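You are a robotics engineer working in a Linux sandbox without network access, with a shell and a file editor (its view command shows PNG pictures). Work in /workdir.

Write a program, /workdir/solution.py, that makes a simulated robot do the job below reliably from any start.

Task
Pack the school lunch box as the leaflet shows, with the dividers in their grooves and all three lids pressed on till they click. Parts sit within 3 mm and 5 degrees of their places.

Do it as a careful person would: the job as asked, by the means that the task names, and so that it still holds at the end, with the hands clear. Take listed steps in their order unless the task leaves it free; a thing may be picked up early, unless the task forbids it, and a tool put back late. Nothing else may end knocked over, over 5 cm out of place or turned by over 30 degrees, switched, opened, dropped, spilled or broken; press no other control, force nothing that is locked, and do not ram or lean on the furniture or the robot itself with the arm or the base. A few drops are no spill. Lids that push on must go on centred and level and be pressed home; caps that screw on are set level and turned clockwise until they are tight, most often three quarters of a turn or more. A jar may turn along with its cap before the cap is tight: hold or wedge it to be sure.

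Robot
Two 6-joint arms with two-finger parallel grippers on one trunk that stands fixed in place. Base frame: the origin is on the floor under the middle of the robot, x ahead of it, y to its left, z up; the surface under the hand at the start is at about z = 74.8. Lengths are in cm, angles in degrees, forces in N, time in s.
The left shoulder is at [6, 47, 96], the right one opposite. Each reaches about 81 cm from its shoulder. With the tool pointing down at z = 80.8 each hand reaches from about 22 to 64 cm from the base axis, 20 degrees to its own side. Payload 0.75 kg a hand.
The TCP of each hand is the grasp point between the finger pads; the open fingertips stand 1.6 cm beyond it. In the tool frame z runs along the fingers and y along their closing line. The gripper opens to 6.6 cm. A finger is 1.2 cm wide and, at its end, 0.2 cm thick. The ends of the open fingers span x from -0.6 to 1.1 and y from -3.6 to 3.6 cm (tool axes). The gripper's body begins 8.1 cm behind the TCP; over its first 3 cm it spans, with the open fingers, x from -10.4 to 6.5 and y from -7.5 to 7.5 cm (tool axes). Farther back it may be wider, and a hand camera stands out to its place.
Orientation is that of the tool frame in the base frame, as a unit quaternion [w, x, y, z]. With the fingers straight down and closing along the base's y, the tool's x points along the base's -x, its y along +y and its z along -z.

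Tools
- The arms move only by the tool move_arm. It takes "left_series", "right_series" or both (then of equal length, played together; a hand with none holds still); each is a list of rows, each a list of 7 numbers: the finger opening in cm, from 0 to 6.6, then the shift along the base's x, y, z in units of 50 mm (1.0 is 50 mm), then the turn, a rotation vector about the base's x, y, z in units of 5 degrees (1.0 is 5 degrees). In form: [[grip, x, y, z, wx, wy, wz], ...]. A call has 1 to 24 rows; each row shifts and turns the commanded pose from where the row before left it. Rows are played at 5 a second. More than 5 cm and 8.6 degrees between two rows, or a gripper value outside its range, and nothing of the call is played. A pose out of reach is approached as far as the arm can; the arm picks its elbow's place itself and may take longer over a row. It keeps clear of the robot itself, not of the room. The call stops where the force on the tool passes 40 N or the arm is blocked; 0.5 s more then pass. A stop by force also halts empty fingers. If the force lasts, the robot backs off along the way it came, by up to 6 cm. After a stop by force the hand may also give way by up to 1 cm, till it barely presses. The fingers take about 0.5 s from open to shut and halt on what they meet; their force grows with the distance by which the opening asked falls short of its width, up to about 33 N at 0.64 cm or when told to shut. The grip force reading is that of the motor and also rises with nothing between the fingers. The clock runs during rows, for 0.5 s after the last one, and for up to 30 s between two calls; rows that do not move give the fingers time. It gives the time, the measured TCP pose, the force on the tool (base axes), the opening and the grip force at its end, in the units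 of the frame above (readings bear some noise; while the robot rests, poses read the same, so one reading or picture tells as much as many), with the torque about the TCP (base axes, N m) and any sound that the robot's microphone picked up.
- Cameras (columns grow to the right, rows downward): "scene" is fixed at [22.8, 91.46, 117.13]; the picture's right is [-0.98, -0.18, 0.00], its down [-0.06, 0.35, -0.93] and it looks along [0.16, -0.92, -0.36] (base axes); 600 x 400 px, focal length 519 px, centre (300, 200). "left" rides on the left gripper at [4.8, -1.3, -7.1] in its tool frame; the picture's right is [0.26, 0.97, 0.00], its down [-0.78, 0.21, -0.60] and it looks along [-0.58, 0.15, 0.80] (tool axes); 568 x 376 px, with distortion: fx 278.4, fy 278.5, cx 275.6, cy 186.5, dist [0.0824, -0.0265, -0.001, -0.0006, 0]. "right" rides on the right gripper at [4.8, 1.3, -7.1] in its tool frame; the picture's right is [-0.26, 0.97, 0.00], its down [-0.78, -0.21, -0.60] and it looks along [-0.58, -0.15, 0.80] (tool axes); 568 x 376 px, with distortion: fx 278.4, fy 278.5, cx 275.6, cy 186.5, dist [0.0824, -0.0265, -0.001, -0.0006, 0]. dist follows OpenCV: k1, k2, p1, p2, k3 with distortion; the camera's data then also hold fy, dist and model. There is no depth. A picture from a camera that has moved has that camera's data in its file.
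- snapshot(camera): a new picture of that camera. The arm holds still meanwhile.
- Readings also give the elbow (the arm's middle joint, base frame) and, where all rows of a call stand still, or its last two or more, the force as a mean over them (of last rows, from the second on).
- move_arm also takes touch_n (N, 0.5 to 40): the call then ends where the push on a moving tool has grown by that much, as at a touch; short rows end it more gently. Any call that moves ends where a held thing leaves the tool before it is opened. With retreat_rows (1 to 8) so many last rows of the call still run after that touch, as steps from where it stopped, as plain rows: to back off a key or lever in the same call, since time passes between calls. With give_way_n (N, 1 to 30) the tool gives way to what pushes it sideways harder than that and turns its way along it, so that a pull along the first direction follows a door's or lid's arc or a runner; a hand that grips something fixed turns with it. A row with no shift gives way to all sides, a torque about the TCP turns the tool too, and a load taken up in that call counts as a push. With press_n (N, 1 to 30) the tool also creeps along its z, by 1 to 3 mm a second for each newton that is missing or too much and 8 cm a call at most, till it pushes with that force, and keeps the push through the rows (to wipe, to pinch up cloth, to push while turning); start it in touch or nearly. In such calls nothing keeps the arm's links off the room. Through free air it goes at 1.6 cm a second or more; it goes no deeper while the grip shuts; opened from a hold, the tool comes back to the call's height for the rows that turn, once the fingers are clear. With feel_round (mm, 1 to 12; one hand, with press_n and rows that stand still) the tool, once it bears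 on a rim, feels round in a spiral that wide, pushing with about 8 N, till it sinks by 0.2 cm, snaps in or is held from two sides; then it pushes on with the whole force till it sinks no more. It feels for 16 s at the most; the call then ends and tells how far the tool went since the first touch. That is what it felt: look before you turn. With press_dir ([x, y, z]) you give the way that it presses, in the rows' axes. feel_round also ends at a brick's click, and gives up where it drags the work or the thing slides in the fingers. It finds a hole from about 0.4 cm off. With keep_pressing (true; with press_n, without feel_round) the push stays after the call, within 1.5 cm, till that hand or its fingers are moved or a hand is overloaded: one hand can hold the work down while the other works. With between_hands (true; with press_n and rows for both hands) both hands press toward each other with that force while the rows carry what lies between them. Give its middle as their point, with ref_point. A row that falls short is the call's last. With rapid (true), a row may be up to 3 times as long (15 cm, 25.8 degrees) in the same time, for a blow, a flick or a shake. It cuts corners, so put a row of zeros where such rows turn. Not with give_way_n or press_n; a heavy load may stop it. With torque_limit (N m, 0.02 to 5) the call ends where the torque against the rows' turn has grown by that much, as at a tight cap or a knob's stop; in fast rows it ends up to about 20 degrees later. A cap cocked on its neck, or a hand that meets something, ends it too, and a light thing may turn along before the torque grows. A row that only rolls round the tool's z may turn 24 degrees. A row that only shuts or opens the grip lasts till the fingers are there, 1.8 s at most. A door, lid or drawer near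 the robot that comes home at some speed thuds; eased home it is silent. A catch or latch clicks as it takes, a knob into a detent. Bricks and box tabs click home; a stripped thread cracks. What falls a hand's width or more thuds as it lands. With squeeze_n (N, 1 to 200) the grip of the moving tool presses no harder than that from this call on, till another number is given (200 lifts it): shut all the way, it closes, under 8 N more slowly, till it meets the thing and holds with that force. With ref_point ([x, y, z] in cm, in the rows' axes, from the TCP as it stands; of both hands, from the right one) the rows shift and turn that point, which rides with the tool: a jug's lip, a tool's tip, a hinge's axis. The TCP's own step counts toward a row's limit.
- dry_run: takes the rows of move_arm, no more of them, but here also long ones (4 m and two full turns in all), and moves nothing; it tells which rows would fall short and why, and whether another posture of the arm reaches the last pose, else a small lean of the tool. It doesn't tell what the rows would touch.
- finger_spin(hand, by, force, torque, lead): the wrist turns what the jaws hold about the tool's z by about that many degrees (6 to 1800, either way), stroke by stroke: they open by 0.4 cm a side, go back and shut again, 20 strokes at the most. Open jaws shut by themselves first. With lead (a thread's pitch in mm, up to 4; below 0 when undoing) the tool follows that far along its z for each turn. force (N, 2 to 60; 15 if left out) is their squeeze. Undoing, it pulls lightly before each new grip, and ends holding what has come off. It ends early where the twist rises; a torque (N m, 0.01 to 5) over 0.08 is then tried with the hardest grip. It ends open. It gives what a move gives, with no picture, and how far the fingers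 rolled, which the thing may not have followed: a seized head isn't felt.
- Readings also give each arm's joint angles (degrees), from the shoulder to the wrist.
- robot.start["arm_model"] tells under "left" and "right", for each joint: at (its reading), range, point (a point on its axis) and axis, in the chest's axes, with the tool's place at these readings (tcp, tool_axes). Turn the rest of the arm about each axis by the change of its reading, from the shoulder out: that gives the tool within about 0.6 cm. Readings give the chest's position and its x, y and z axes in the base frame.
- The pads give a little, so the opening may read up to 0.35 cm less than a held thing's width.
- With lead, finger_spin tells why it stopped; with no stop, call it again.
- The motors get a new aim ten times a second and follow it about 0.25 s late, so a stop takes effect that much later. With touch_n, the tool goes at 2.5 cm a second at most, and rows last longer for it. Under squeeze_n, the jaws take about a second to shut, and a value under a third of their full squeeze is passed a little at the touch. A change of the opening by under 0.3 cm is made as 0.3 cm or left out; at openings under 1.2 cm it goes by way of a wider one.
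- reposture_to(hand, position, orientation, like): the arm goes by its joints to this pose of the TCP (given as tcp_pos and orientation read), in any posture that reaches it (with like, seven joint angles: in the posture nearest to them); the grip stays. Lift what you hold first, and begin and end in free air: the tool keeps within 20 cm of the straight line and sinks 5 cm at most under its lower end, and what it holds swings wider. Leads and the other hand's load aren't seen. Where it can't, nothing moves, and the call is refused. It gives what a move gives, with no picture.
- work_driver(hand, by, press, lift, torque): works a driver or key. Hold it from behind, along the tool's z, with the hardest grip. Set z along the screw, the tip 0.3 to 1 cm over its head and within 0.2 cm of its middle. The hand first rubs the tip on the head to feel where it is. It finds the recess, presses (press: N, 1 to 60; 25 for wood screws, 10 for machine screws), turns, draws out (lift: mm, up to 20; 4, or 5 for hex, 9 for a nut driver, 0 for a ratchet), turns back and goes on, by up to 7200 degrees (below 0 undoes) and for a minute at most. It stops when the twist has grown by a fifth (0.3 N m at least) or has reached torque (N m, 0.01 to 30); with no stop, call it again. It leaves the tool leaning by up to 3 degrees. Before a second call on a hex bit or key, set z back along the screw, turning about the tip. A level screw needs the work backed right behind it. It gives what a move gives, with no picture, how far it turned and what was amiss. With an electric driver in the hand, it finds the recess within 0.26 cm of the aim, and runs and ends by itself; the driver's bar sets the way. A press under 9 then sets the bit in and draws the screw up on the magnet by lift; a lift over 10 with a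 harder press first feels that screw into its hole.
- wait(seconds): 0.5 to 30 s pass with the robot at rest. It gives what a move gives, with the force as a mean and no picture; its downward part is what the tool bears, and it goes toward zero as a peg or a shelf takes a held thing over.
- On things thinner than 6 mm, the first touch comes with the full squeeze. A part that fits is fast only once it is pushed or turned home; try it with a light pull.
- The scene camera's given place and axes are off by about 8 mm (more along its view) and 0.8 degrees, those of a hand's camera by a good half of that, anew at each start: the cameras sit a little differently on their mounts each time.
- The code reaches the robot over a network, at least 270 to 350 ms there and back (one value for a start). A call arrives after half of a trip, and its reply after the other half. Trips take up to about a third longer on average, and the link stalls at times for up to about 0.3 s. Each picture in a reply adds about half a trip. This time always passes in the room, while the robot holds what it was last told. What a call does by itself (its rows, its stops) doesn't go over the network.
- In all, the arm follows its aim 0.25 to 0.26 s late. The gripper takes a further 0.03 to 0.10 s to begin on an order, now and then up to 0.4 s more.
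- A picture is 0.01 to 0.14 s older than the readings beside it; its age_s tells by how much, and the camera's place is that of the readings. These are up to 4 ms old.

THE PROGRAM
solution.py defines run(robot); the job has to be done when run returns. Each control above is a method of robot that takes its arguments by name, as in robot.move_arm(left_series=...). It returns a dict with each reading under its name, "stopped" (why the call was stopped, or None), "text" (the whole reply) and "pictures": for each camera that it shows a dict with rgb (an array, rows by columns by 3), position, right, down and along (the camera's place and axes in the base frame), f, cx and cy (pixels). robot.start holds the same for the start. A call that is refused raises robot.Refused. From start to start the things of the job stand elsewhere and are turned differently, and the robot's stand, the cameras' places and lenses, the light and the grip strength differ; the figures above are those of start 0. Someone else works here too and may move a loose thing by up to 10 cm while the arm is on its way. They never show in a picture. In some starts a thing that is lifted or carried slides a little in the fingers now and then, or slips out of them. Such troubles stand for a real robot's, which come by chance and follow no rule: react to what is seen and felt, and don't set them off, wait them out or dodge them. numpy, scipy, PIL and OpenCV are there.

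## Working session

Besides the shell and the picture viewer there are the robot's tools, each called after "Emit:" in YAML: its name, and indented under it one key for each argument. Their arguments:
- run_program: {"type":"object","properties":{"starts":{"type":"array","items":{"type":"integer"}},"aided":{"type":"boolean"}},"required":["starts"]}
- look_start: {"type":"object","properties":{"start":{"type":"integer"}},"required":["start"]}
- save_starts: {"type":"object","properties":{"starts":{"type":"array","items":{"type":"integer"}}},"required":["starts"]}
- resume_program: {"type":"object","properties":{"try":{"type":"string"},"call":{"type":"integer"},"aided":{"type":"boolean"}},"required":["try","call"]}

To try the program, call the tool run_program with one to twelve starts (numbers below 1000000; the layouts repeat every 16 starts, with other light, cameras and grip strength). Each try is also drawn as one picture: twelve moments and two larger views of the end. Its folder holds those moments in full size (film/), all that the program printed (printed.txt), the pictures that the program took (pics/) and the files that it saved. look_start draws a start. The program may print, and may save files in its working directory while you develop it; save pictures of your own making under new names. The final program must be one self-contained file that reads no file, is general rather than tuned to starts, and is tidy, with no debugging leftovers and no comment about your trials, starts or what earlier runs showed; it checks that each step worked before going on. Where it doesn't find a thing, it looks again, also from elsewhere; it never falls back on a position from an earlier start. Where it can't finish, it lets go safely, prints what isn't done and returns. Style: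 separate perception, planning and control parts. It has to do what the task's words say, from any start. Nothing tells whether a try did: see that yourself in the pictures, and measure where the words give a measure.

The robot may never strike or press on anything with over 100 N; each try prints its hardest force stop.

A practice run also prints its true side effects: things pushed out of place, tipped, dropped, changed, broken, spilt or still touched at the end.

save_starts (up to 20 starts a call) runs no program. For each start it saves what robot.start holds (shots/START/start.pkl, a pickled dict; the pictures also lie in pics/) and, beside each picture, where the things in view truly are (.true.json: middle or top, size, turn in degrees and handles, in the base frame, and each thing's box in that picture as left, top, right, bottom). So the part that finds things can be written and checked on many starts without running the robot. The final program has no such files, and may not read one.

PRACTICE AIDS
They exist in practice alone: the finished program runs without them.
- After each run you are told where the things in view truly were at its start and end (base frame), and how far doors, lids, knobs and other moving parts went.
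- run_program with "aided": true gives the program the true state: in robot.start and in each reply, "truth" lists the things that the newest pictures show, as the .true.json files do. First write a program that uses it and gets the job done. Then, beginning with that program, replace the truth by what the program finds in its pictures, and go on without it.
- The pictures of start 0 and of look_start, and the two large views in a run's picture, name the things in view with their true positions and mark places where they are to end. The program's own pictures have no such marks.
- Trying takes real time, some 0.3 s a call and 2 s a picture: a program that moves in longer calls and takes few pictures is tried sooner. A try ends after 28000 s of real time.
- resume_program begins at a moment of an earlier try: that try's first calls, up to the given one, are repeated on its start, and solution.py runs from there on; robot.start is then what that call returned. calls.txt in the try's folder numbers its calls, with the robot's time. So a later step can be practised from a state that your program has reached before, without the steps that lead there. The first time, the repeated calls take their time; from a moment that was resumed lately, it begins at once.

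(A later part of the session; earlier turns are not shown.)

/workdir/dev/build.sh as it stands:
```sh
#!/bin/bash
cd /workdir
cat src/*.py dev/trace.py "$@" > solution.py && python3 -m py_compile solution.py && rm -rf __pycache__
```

```bash
cd /workdir && cat src/i_skills.py
```

```text
# =============================================================================
# Control: looking, taking, setting down and pressing
# =============================================================================
class Trouble(Exception):
    """A step didn't work out."""


def other(side):
    return SIDES[1 - SIDES.index(side)]


class Mover:
    """Moves the two arms about without touching anything, and takes their pictures."""

    def __init__(self, robot, scene):
        self.robot, self.scene = robot, scene
        self.arms = {side: Arm(robot, hand) for side, hand in scene.hands.items()}

    def check(self, arm, stopped):
        if stopped and "left the tool" in stopped and arm.hand.held:
            self.miss_load(arm)
        if stopped:
            raise Trouble(f"the {arm.side} arm was stopped ({stopped})")

    def miss_load(self, arm):
        """The held thing is gone: it will have to be looked for."""
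        thing, arm.hand.held = arm.hand.held, None
        self.scene.belief.attach(thing, None)
        thing.sightings = 0
        raise Trouble(f"the {thing.kind.name} slipped out of the fingers")

    def go(self, arm, tool, pace=1.0):
        self.check(arm, arm.go(tool, pace))

    def arrive(self, arm, tool, pace, free=True):
        """Go to a pose, and again while the readings tell that the soft joints fell short of it."""
        for _ in range(4):
            self.check(arm, arm.go(tool, pace, free=free))
            miss = (arm.pose - tool)[:3, 3]
            if np.linalg.norm(miss[:2]) < 0.12 and abs(miss[2]) < (0.2 if free else 0.4):
                return

    def cruising_height(self, arm, tool):
        """The TCP's height at which the hand and its load pass over everything."""
        tops = [apply(thing.pose, thing.kind.wire)[:, 2].max() for thing in self.scene.known()
                if not self.scene.holder(thing)]
        points = np.vstack([solid.corners for solid in gripper(OPEN)])
        if arm.hand.held:
            points = np.vstack([points, apply(arm.hand.held.local, arm.hand.held.kind.wire)])
        return max(tops + [TABLE + 6.2]) + 1.8 - (points @ tool[2, :3]).min()

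    def rise(self, arm, height=0.0):
        height = max(height, self.cruising_height(arm, arm.pose))
        if arm.pose[2, 3] < height - 0.5:
            self.go(arm, shifted(arm.pose, Z * (height - arm.pose[2, 3])), 1.5)
        if arm.adrift:
            arm.anchor(tool_at(arm.side, arm.joints.aim(arm.hand.flange.readings, 0)))

    def make_ready(self, arm):
        """Lift a hand clear and, if it is empty, open it so that its camera sees well."""
        self.rise(arm)
        if not arm.hand.held and arm.grip < OPEN:
            arm.set_grip(OPEN, squeeze_n=200)

    def travel(self, arm, tool):
        """Go up, over and down to a pose; the other arm makes way if it has to."""
        height = max(self.cruising_height(arm, arm.pose), self.cruising_height(arm, tool))
        self.rise(arm, height)
        over = shifted(tool, Z * max(0, height - tool[2, 3]))
        path = self.route(arm, over)
        idle = self.arms[other(arm.side)]
        if not all(arms_apart(arm.side, step, idle.side, idle.pose) for step in path[::2] + [tool]):
            self.park(idle)
        self.check(arm, arm.follow(path, 2.5 if arm.hand.held else 3.5))
        if over[2, 3] > tool[2, 3]:
            self.go(arm, tool, 1.5)

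    def route(self, arm, goal):
        """A free way to a pose: the direct one, or one that draws the hand in first."""
        obstacles = Obstacles(self.scene)
        for share in (0, 0.25, 0.5):
            ends = [shifted(end, share * (SHOULDERS[arm.side] + 20 * X - end[:3, 3]) * [1, 1, 0])
                    for end in (arm.pose, goal)]
            middle = sweep(arm.side, *ends)
            if middle and all(obstacles.clearance(step, OPEN) > 0.3 for step in middle[1:-1:2]):
                return line(arm.pose, ends[0])[:-1] + middle + line(ends[1], goal)[1:]
        raise Trouble(f"the {arm.side} arm has no free way")

    def park(self, arm):
        sign = 1 if arm.side == "left" else -1
        home = pose((28, 38 * sign, 103), leaning(-20 * sign, 0))
        if gap(arm.pose, home)[0] > 2:
            self.rise(arm)
            self.check(arm, arm.follow(self.route(arm, home)))

    def view(self, arm):
        picture = Picture(self.robot.snapshot(camera=arm.side)["pictures"][arm.side])
        arm.read_camera(picture)
        self.scene.belief.doubt(arm.hand.flex, [0.03, 0.03, 0.03, 0.06, 0.06, 0.06])
        return View(self.scene, picture, arm.hand.camera)

    def view_from(self, arm, target, distance, swing, lean, row=130):
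        """A view of a target, or None if the arm can't get there."""
        tool = viewpoint(arm.hand, target, distance, swing, lean, row)
        if (posture_cost(arm.side, tool, 0) > 4 or tool[2, 3] < self.cruising_height(arm, tool) + 1
                or Obstacles(self.scene).clearance(tool, OPEN) < 1):
            return None
        self.make_ready(arm)
        self.travel(arm, tool)
        return self.view(arm)


class Surveyor:
    """Finds the things, and how the arms' readings are off."""
    ROUND_THE_BOX = [(34, 5, 10), (26, 37, 5), (26, -38, 10), (30, -13, -10), (24, 0, 25), (32, 42, 22),
                     (27, 17, -5), (30, -53, 20), (33, -23, 25), (34, 0, 25), (30, 17, 28), (38, 0, 25),
                     (37, 20, 30), (37, -20, 30), (43, 0, 22), (43, 30, 25), (43, -30, 25)]
    OVER_A_SIDE = [((-2, 29), 40, 0, 0), ((-13, 18), 32, 0, -10), ((-10, 36), 32, -35, -10), ((7, 27), 32, 20, 12),
                   ((-13, 2), 32, 0, 5), ((-2, 27), 36, -50, 0), ((-4, 30), 36, 50, 0), ((4, 40), 30, 0, 10),
                   ((0, 0), 36, 0, 15), ((-12, 48), 30, 30, -10), ((-12, 28), 26, 60, 0), ((8, 12), 34, 0, 22)]

    def __init__(self, mover):
        self.mover, self.scene = mover, mover.scene
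        self.middle = None

    def begin(self):
        for arm in self.mover.arms.values():
            self.mover.park(arm)
        first = self.find_box()
        for side in (first, other(first)):
            self.calibrate(self.mover.arms[side])
        self.middle = self.scene.box.place
        self.find_mats()
        self.look_around(self.scene.parts)

    def find_box(self):
        box = self.scene.box
        box.sightings = 0
        for (x, y), swing, side in itertools.product([(46, 0), (46, 20), (46, -20), (58, 0), (34, 0)], (0, 35), SIDES):
            view = self.mover.view_from(self.mover.arms[side], np.array([x, y, TABLE]), 42, swing, 12, 150)
            if view:
                self.scene.search(view, [box], np.array([x, y]), 35)
            if box.sightings:
                return side
        raise Trouble("the box isn't to be seen")

    def calibrate(self, arm):
        """Pictures of the box from several sides tell where the hand's camera and fingers truly are."""
        pictures, sightings, located = [], 0, False
        for distance, swing, lean in self.ROUND_THE_BOX:
            view = self.mover.view_from(arm, self.scene.box.place + Z, distance, swing, lean)
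            if view:
                sightings += bool(self.scene.follow(view, self.scene.box))
                pictures.append(view.picture)
                located = located or (len(pictures) > 3 and self.scene.locate_fingers(arm.hand, pictures))
            if sightings > 4 and located:
                return
        if sightings < 2:
            raise Trouble(f"the {arm.side} hand can't be calibrated on the box")

    def views(self, near=None):
        """Views of the table from one place after another, first of one spot if given, and what each is aimed at."""
        places = [(side, self.middle + (x, y * sign, 2), *manner) for (x, y), *manner in self.OVER_A_SIDE
                  for side, sign in (("left", 1), ("right", -1))]
        if near is not None:
            side = min(SIDES, key=lambda side: np.linalg.norm(near - SHOULDERS[side]))
            places = [(side, np.r_[near[:2], TABLE + 2], *manner) for manner in self.ROUND_THE_BOX[:12:2]] + places
        for side, target, *manner in places:
            view = self.mover.view_from(self.mover.arms[side], target, *manner, 160)
            if view:
                yield view, target

    def find_mats(self):
        table_map = TableMap()
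        for count, (view, _) in enumerate(self.views(), 1):
            self.scene.track(view, self.scene.box)
            table_map.add(view)
            if count >= 4 and self.scene.settle_mats(table_map):
                return
        raise Trouble("the board and the tray aren't to be seen")

    def look_around(self, things, near=None):
        """Look till each of some things has been seen twice; False if one wasn't seen at all."""
        scene = self.scene
        for view, target in self.views(near):
            for thing in scene.known():
                if scene.track(view, thing) is False and thing in things:
                    thing.sightings = max(min(thing.sightings, 3) - 2, 0)
            scene.search(view, [thing for thing in things if not thing.sightings], target, 35)
            if all(thing.sightings > 1 for thing in things):
                break
        return all(thing.sightings for thing in things)


class Handler:
    """Takes things, sets them down, drags and presses them."""
    CLOSE_BY = [(24, 0, 0), (26, 0, 12), (30, 0, 20), (36, 0, 25), (42, 0, 25)]

    def __init__(self, mover):
        self.mover, self.scene, self.arms = mover, mover.scene, mover.arms

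    @property
    def clicks(self):
        return sum(arm.clicks for arm in self.arms.values())

    def look(self, arm, thing, afresh=False):
        """Track the box, a thing and its neighbours; whether the thing showed, or None if the picture can't tell."""
        view, scene = self.mover.view(arm), self.scene
        near = [part for part in scene.known() if np.linalg.norm(part.place - thing.place) < part.kind.radius + 11]
        seen = {part: scene.follow(view, part) for part in dict.fromkeys([scene.box, thing, *near])}
        if afresh and scene.reconsider(view, thing):
            return True
        return seen[thing]

    def inspect(self, thing):
        """Look at a thing from above with both hands, and from more sides if that leaves doubt."""
        verdicts = []
        for arm in self.arms.values():
            self.mover.make_ready(arm)
        for turned, arm in itertools.product((0, 45, -45), self.arms.values()):
            tools = [viewpoint(arm.hand, thing.middle, distance, swing + turned, lean, 150)
                     for distance, swing, lean in self.CLOSE_BY]
            tool = next((tool for tool in tools if posture_cost(arm.side, tool, 0) < 3), None)
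            if tool is not None:
                self.mover.travel(arm, tool)
                verdicts.append(self.look(arm, thing))
            if abs(verdicts.count(True) - verdicts.count(False)) > 1:
                break
        if verdicts.count(True) <= verdicts.count(False):
            self.lose(thing)

    def lose(self, thing):
        thing.sightings = 0
        raise Trouble(f"the {thing.kind.name} isn't where it should be")

    def post(self, arm, points):
        """Bring the idle hand to where it can watch, unless it sees well enough already."""
        idle = self.arms[other(arm.side)]
        tool = plan_post(self.scene, idle.hand, arm.hand, points)
        if tool is None:
            self.mover.park(idle)
            return None
        distance, angle = gap(idle.pose, tool)
        if distance > 1.5 or angle > 5:
            self.mover.rise(idle)
            path = self.mover.route(idle, tool)
            if not all(arms_apart(idle.side, step, arm.side, arm.pose) for step in path[::2]):
                self.mover.park(idle)
                path = self.mover.route(idle, tool)
            self.mover.check(idle, idle.follow(path))
        return idle

    def close_in(self, thing, grasp):
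        """Bring the open fingers round a thing, looking twice on the way; False if the grasp no longer fits."""
        arm, planned, verdicts = self.arms[grasp.side], grasp.tool_on(thing), []
        self.mover.rise(arm)
        arm.set_grip(grasp.opening, squeeze_n=200)
        self.mover.travel(arm, shifted(planned, Z * RISE))
        for height in (thing.kind.height + 1.2 - apply(grasp.hold, FINGERTIP)[2], 0):
            verdicts.append(self.look(arm, thing, afresh=not verdicts and thing.kind is not BOX and not thing.parent))
            if verdicts[-1] is False or verdicts == [None, None]:
                self.lose(thing)
            tool = grasp.tool_on(thing)
            distance, angle = gap(tool, planned)
            if distance > 1.5 or angle > 10 or Obstacles(self.scene, [thing]).clearance(tool, grasp.opening) < -0.2:
                return False
            self.mover.arrive(arm, shifted(tool, Z * height), 1.0)
        return True

    def shut(self, arm, thing, grasp):
        grip = GRIPS[thing.kind]
        arm.set_grip(0, 9 if grip.squeeze < 20 else 4, squeeze_n=grip.squeeze)
        if not max(grip.width - 0.7 - 0.6 * grip.spare, 0.08) < arm.hand.opening < grip.width + 0.45:
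            arm.set_grip(grasp.opening, 4)
            self.lose(thing)

    def take(self, thing, grasp, lift=2.0):
        """Grip a thing and lift it; False if that has to be planned anew."""
        arm = self.arms[grasp.side]
        if not self.close_in(thing, grasp):
            return False
        self.shut(arm, thing, grasp)
        off = step_of(grasp.hold @ inverse(arm.pose) @ thing.pose @ grasp.first_turn) * [1, 0, 1, 0, 1, 0]
        self.scene.belief.reset(thing, arm.hand.tool, inverse(grasp.hold) @ nudge(off), [0.12, 0.05, 0.12, 0.6, 1.5, 0.6])
        arm.hand.held = thing
        self.mover.go(arm, shifted(arm.pose, Z * lift), 0.7)
        self.check_hold(arm)
        return True

    def check_hold(self, arm):
        """Look at the held thing; the opening tells whether it is still there."""
        thing = arm.hand.held
        if arm.hand.opening < max(GRIPS[thing.kind].width - 2, 0.05):
            self.mover.miss_load(arm)
        self.look(arm, thing)

    def watch(self, arm, watcher):
        self.check_hold(arm)
        if watcher:
            self.look(watcher, arm.hand.held)

    def servo(self, arm, goal, offset, tolerance, watcher):
        """Bring the held thing to a pose in a goal's frame, by what both cameras show."""
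        thing = arm.hand.held
        lever = DEG * thing.kind.radius * (1 if thing.kind.period else 0.5)
        for attempt in range(7):
            self.watch(arm, watcher)
            miss = step_of(inverse(goal.pose @ offset) @ thing.pose)
            if max(np.abs(miss[:2]).max(), abs(miss[2]) / 2, np.abs(miss[3:]).max() * lever) < tolerance * 1.15 ** attempt:
                return
            if np.linalg.norm(miss[:2]) > 1.5:
                break
            self.mover.go(arm, goal.pose @ offset @ inverse(thing.local), 0.5)
        raise Trouble(f"the {thing.kind.name} can't be lined up with its place")

    def carry(self, arm, goal, offset):
        """Take the held thing to a pose in a goal's frame, where the other hand can watch it."""
        thing, box = arm.hand.held, self.scene.box
        for attempt in range(4):
            tool = goal.pose @ offset @ inverse(thing.local)
            if not within_reach(arm.side, tool):
                break
            self.mover.travel(arm, shifted(tool, Z * max(self.mover.cruising_height(arm, tool) - tool[2, 3], 0)))
            watcher = goal.base and self.post(arm, apply(goal.pose @ offset, thing.kind.wire[::10]))
            sightings = box.sightings
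            self.watch(arm, watcher)
            tool = goal.pose @ offset @ inverse(thing.local)
            if goal.base and box.sightings == sightings and not attempt:
                self.inspect(box)
            elif np.linalg.norm((tool - arm.pose)[:2, 3]) < 1.5:
                self.mover.go(arm, tool)
                return watcher
        raise Trouble(f"the {thing.kind.name} can't be brought to its place")

    def let_go(self, arm, goal, fall):
        """Open the fingers a little and draw them up; the thing is then believed at its goal's height."""
        thing, grip = arm.hand.held, GRIPS[arm.hand.held.kind]
        off = step_of(inverse(goal.pose) @ thing.pose) * [1, 1, 0, 0, 0, 1]
        arm.set_grip(min(grip.release, arm.hand.opening + 1.3), 5)
        arm.hand.held = None
        slack = 0.12 + 0.1 * fall
        self.scene.belief.reset(thing, goal.base, goal.local @ nudge(off), [slack, slack, 0.1, 0.7, 0.7, 1 + fall])
        self.mover.go(arm, shifted(arm.pose, Z * 3.0), 0.7)
        self.mover.rise(arm)

    def set_down(self, arm, goal, over):
        """Lower the held thing from a height over its goal as far as the fingers fit, and let go."""
        thing, grip = arm.hand.held, GRIPS[arm.hand.held.kind]
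        watcher = self.carry(arm, goal, pose(Z * over))
        if goal.base:
            self.servo(arm, goal, pose(Z * over), 0.1 if thing.kind in LIDS else 0.15, watcher)
        fall = min(Obstacles(self.scene).drop(goal.pose @ inverse(thing.local), grip.release), over)
        if goal.base and fall + 0.6 < over and thing.kind not in LIDS:
            self.mover.go(arm, goal.pose @ pose(Z * (fall + 0.5)) @ inverse(thing.local), 0.7)
            self.servo(arm, goal, pose(Z * (fall + 0.5)), 0.1, watcher)
        self.mover.arrive(arm, goal.pose @ pose(Z * (fall + 0.05)) @ inverse(thing.local), 0.4, free=False)
        if goal.base and thing.kind is BOX_LID:
            self.seat(arm, goal, watcher)
        self.let_go(arm, goal, fall)

    def seat(self, arm, goal, watcher):
        """See that the held lid has gone over the rim all round; if it rides on the rim, work it about a little."""
        lid, round_about = arm.hand.held, ring(0.3, -0.25, 10)
        for _ in range(2):
            self.scene.belief.doubt(self.scene.box, [0.1, 0.1, 0, 0, 0, 0.3])
            self.scene.belief.doubt(lid, [0, 0, 0.05, 0, 0.7, 0])
            self.watch(arm, watcher)
            _, height, _, tilt = goal.miss(lid)
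            if height + 8 * tilt * DEG < 0.5:
                return
            tools = [goal.pose @ pose(shift) @ inverse(lid.local) for shift in [*round_about, round_about[0], Z * -0.1]]
            self.mover.check(arm, arm.follow([arm.pose] + tools, 0.12, False))
        raise Trouble(f"the {lid.kind.name} rides on the rim")

    def shift(self, thing, grasp, goal):
        """Put right a thing that stands a little off its goal."""
        if self.take(thing, grasp, 0.15):
            arm = self.arms[grasp.side]
            self.servo(arm, goal, pose(Z * 0.1), 0.08, self.post(arm, apply(goal.pose, thing.kind.wire[::10])))
            self.let_go(arm, goal, 0)
            self.inspect(thing)

    def slot_in(self, arm, goal):
        """Put a divider in its grooves: one corner goes first and feels for the wall, which lines up the other."""
        thing = arm.hand.held
        half, rim = thing.kind.wire[:, 0].max(), BOX.height - BOX_FLOOR
        if thing.kind is LONG_DIVIDER:
            lead = np.sign(goal.pose[0, 0])
        else:
            lead = np.sign(goal.local[1, 0] * goal.local[1, 3])

        def tipped(angle, past, depth):
            """The leading edge is that far past its place where it crosses the rim, and that deep under it."""
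            return pose((lead * (half + past), 0, rim), about_y(lead * angle)) @ pose((-lead * half, 0, -depth))

        angle = 0.65 / half / DEG
        watcher = self.carry(arm, goal, tipped(angle, -0.2, -0.6))
        self.servo(arm, goal, tipped(angle, -0.2, -0.6), 0.1, watcher)
        to_tool = inverse(thing.local)
        self.mover.go(arm, goal.pose @ tipped(angle, -0.15, 0.7) @ to_tool, 0.4)
        steps = [tipped(angle, 0.25, 0.7), tipped(angle / 2, 0.33, 0.75), tipped(0, 0.38, 0.9), tipped(0, 0.33, 1.6)]
        self.mover.check(arm, arm.follow([arm.pose] + [goal.pose @ step @ to_tool for step in steps], 0.15, False))
        self.scene.belief.doubt(self.scene.box, [0.25, 0.25, 0, 0, 0, 0.7])
        self.scene.belief.doubt(thing, [0.05, 0, 0.05, 0, 1.0, 0])
        self.watch(arm, watcher)
        miss = step_of(inverse(goal.pose) @ thing.pose)
        if abs(miss[4]) * DEG * half > 0.3 or miss[2] > rim - 1.0 or abs(miss[1]) > 0.35:
            raise Trouble(f"the {thing.kind.name} missed its grooves")
        self.mover.check(arm, arm.go(shifted(arm.pose, Z * (0.1 - miss[2])), 0.5, free=False))
        self.let_go(arm, goal, 0)

    def drag(self, goal):
        """Slide the box to a goal by one of its walls."""
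        box, grasp = self.scene.box, plan_drag(self.scene, goal)
        if grasp is None:
            raise Trouble("the box can't be gripped")
        if not self.close_in(box, grasp):
            return
        arm = self.arms[grasp.side]
        self.shut(arm, box, grasp)
        on_hand = inverse(arm.pose) @ box.pose
        stopped = arm.go(goal @ inverse(on_hand), 0.8, free=False)
        reached = arm.pose @ on_hand
        self.scene.belief.reset(box, None, flat_pose(*reached[:2, 3], TABLE, yaw_of(reached)), Scene.FLAT * [1, 1, 1, 1, 1, 0.6])
        arm.set_grip(grasp.opening, 4)
        self.mover.check(arm, stopped)
        self.inspect(box)

    def touch(self, thing, point):
        """Set the shut fingers of the better arm on a point of a thing's top."""
        plan = plan_touch(self.scene, apply(thing.pose, point), [thing])
        if plan is None:
            raise Trouble(f"the {thing.kind.name} can't be reached with a fingertip")
        arm, on_thing = self.arms[plan[0]], inverse(thing.pose) @ plan[1]
        self.mover.rise(arm)
        arm.set_grip(0, squeeze_n=200)
        self.mover.travel(arm, shifted(plan[1], Z * 1.5))
        if self.look(arm, thing) is False or gap(thing.pose @ on_thing, plan[1])[0] > 1.5:
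            self.lose(thing)
        self.mover.arrive(arm, shifted(thing.pose @ on_thing, Z * 0.4), 0.5)
        self.mover.check(arm, arm.go(shifted(thing.pose @ on_thing, Z * -0.15), 0.3, free=False))
        return arm

    def withdraw(self, arm):
        self.mover.go(arm, shifted(arm.pose, Z * 2.0), 0.7)
        self.mover.make_ready(arm)

    def press(self, lid, forces):
        """Press on the middle of a lid, harder each time, till it clicks."""
        arm, clicks = self.touch(lid, Z * lid.kind.height), self.clicks
        for force in forces:
            if arm.push(force) or self.clicks > clicks:
                break
        self.scene.belief.doubt(lid, [0.1, 0.1, 0.2, 1, 1, 0])
        self.scene.belief.doubt(lid.parent, [0.15, 0.15, 0, 0, 0, 0])
        self.withdraw(arm)

    def slide(self, thing, point, goal, tolerance):
        """Slide a flat thing along under a fingertip on a point of it, till that point is seen over a goal."""
        arm = self.touch(thing, point)
        tool, stopped = shifted(arm.pose, Z * -0.25), None
        for _ in range(6):
            shift, before = (goal.pose[:3, 3] - apply(thing.pose, point)) * [1, 1, 0], arm.pose
            if stopped or np.linalg.norm(shift) < tolerance:
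                break
            stopped = arm.follow(line(tool, shifted(tool, shift)), 0.6, False)
            tool, moved = shifted(tool, shift), (arm.pose - before)[:3, 3] * [1, 1, 0]
            thing.local = shifted(thing.local, moved @ (thing.parent.pose[:3, :3] if thing.parent else np.eye(3)))
            self.scene.belief.doubt(thing, Scene.FLAT * [1, 1, 0, 0, 0, 1] * min(0.3 + np.linalg.norm(shift) / 3, 2))
            self.look(arm, thing)
        self.scene.belief.doubt(thing, [0.2, 0.2, 0, 0, 0, 1])
        self.withdraw(arm)
        self.mover.check(arm, stopped)
        self.inspect(thing)
```

```bash
cd /workdir && cat dev/trace.py && bash dev/build.sh && wc -l solution.py
```

```text
# ---------------------------------------------------------------- development tracing
import pickle, time, traceback
np.set_printoptions(precision=2, suppress=True, linewidth=200)
class Trace:
    NAMES={'lunch box':'teal lunch box','sandwich':'sandwich quarter','purple pot':'purple snack pot','yellow pot':'yellow snack pot','muffin':'chocolate muffin','box lid':'lunch box lid','closed purple pot':'purple snack pot','closed yellow pot':'yellow snack pot'}
    def __init__(s): s.f=open('notes.txt','w'); s.truth={}; s.log=[]; s.t=0; s.calls=0; s.depth=0; s.t0=time.time(); s.npic=0; s.scene=None
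    def note(s,*a): print(f'{s.calls:4d} {s.t:5.0f}'+' '*s.depth,*a,file=s.f); s.f.flush()
    def take(s,r):
        names={t['name'] for t in r.get('truth',[])}
        for n in names: s.truth[n]=[t for t in r['truth'] if t['name']==n]
    def true(s,thing):
        ts=s.truth.get(s.NAMES.get(thing.kind.name,thing.kind.name))
        return min(ts,key=lambda t:np.linalg.norm(np.array(t['centre'])-thing.middle)) if ts else None
    def rel(s,thing):
        t=s.true(thing); b=s.true(s.scene.box)
        if not t or not b: return ''
        B=flat_pose(*b['centre'][:2],74.8,b['yaw']+90)
        if thing is s.scene.box: return f"true {t['centre'][:2]} {t['yaw']+90:.0f} est {thing.place[:2]} {yaw_of(thing.pose):.1f}"
        L=inverse(s.scene.box.pose)@thing.pose
        return f"true {apply(inverse(B),t['centre'])} foot {t['foot_top_z'][0]-74.8:.1f} y{t['yaw']:.0f} t{t['tilt']} est {apply(inverse(s.scene.box.pose),thing.middle)} y{yaw_of(L):.1f} t{tilt_of(L):.1f}"
TR=Trace(); note=TR.note
class Spy:
    def __init__(s,robot): s.r=robot; s.start=robot.start; s.Refused=robot.Refused; TR.take(robot.start)
    def __getattr__(s,name):
        def call(**kw):
            r=getattr(s.r,name)(**kw); TR.calls+=name!='snapshot'; TR.t=r.get('t',TR.t); TR.take(r)
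            if name=='snapshot': TR.npic+=1
            else:
                x=[l for l in r['text'].split('\n') if not l.startswith(('t:','left_','right_','chest','stops so','left joints allow','right joints allow')) and l.strip()]
                if x: note('REPLY',' | '.join(x)[:330])
            return r
        return call
def short(v):
    if isinstance(v,Thing): return v.kind.name
    if isinstance(v,(Arm,Hand)): return v.side
    if isinstance(v,Grasp): y,l=yaw_and_lean(v.hold); return f'<{v.side} c{v.cost:.1f} at{v.hold[:2,3]} y{y:.0f} l{-l[1]:.0f} t{yaw_of(v.first_turn):.0f},{yaw_of(v.last_turn):.0f}>'
    if isinstance(v,Goal): return f'goal{v.local[:3,3]}'
    if isinstance(v,np.ndarray) and v.shape==(4,4): return f'P{v[:3,3]}'
    if isinstance(v,(list,tuple)): return '['+','.join(short(x) for x in v[:6])+']'
    if isinstance(v,(Scene,View)): return ''
    return str(v)[:60]
def traced(owner,name,after=None,head=True):
    f=owner[name] if isinstance(owner,dict) else getattr(owner,name); skip=0 if isinstance(owner,dict) else 1
    def g(*a,**k):
        if head: note(name,*[short(x) for x in a[skip:]]); TR.depth+=1
        try: r=f(*a,**k)
        except Exception as e:
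            if head: TR.depth-=1; note('!!',name,repr(e)[:200])
            raise
        if head: TR.depth-=1
        if after: after(r,*a,**k)
        return r
    if isinstance(owner,dict): owner[name]=g
    else: setattr(owner,name,g)
def _view(r,s,arm):
    _fits.clear()
    sc=s.scene; TR.scene=sc; d=r.picture.data
    TR.log.append(dict(side=arm.side,call=TR.calls,c={**d,'rgb':cv2.imencode('.png',np.asarray(d['rgb']))[1]},cam=arm.hand.camera.pose,
        tools={k:(h.tool.pose,h.opening) for k,h in sc.hands.items()},things=[(t.kind.name,t.pose,t.sightings) for t in sc.things],truth=dict(TR.truth),mats=[m.pose for m in sc.mats]))
traced(Mover,'view',_view,False)
_fits=[]
def _fit(r,*a,**k): _fits.append(r)
traced(View,'fit',_fit,False)
def _track(r,s,view,thing):
    f=_fits[-1] if len(_fits)==1 else max(_fits[-3:],key=lambda f:f.matched); n=len(_fits); _fits.clear()
    if r is False or (r is None and f.expected>=(20 if f.visible>.2 else 55)) or (r and s.holder(thing)):
        note(f'  #{len(TR.log)-1}',TR.log[-1]['side'][0],thing.kind.name,r,f'{f.matched}/{f.expected} v{f.visible:.2f}',TR.rel(thing) if r else '')
traced(Scene,'track',_track,False)
def _adopt(r,s,view,thing,c): _fits.clear(); note(f'  #{len(TR.log)-1} adopt',thing.kind.name,f'm{c[0]:.2f}',thing.place,f'y{yaw_of(thing.pose):.0f} t{tilt_of(thing.pose):.0f}',(TR.true(thing) or {}).get('centre',''))
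traced(Scene,'adopt',_adopt,False)
traced(Scene,'locate_fingers',lambda r,s,h,p:note('fingers',r,step_of(inverse(camera_mount(h.side))@h.camera.local)),False)
traced(TableMap,'mat',lambda r,*a:note('mat',r[0][:2,3],'%.0f %.2f'%(yaw_of(r[0]),r[1])),False)
traced(Scene,'settle_mats',lambda r,s,m:note('mats',r,'edges %.1f %.1f'%(s.near_edge,s.far_edge),[t['centre'] for n in ('white draining board','grey snack board') for t in TR.truth.get(n,[])]),False)
def _go(r,s,target,*a,**k):
    e=(s.pose-target)[:3,3]
    if np.abs(e).max()>.3: note('  go',s.side,'err',e,s.reply[s.side+'_ft_force'])
traced(Arm,'go',_go,False)
traced(Arm,'set_grip',lambda r,s,w,*a,**k:note('  grip',s.side,w,'->',s.hand.opening,s.reply[s.side+'_finger_force']) if w==0 else None,False)
traced(Arm,'push',lambda r,s,f:note('  push',f,s.pose[:3,3]),False)
traced(Arm,'anchor')
for n in ('take','set_down','slot_in','drag','shift','slide','press'): traced(Handler,n)
traced(Handler,'servo',lambda r,s,arm,goal,off,*a:note('  servo',step_of(inverse(goal.pose@off)@arm.hand.held.pose)),False)
traced(Handler,'seat')
_let_go=Handler.let_go
def let_go(s,arm,goal,fall):
    t=arm.hand.held
    if goal.base: s.mover.view(arm) if DEVLOOK else 0; note('LETGO',t.kind.name,'fall %.2f'%fall,TR.rel(t))
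    _let_go(s,arm,goal,fall)
Handler.let_go=let_go; DEVLOOK=True
traced(Handler,'inspect',lambda r,s,t:note('INSPECT',t.kind.name,TR.rel(t)),False)
traced(Surveyor,'calibrate',lambda r,s,arm:note('offsets',arm.hand.flange.offsets,TR.rel(s.scene.box)))
traced(Surveyor,'look_around',lambda r,s,ts,*a,**k:note('found',r,[(t.kind.name,t.sightings) for t in ts if t.sightings<2]))
traced(Job,'pack',lambda r,s,st:note('DONE',st.thing.kind.name,TR.rel(st.thing)),False)
for n in ('move_to','put_back'): traced(Job,n)
_print=print
def print(*a,**k):
    if 'file' not in k: note('PRINT',*a)
    if 'file' in k or not str(a[0]).startswith('Going on'): _print(*a,**k)
_run=run
def run(robot):
    try: _run(Spy(robot))
    except Exception: note(traceback.format_exc()); _print('CRASH',traceback.format_exc()[-600:])
    finally:
        note('END real',round(time.time()-TR.t0),'cpu',round(time.process_time()),'pictures',TR.npic); pickle.dump(TR.log,open('log.pkl','wb')); pickle.dump(TR.moves,open('moves.pkl','wb'))
TR.moves=[]
_follow=Arm.follow
def follow(s,path,pace=3.5,free=True,**k):
    rec=dict(side=s.side,call=TR.calls,start=s.hand.flange.readings.copy(),target=s.hand.readings_for(path[-1]),terms=s.joints.terms.copy(),free=free,pace=pace,held=s.hand.held and s.hand.held.kind.name)
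    play=s.play
    def p(commands,**o): rec['commands']=np.array([joints_for(s.side,c) for c in commands]); return play(commands,**o)
    s.play=p
    try: r=_follow(s,path,pace,free,**k)
    finally: del s.play
    rec.update(end=s.hand.flange.readings.copy(),stopped=r,force=s.reply[s.side+'_ft_force']); TR.moves.append(rec); return r
Arm.follow=follow
2553 solution.py
```

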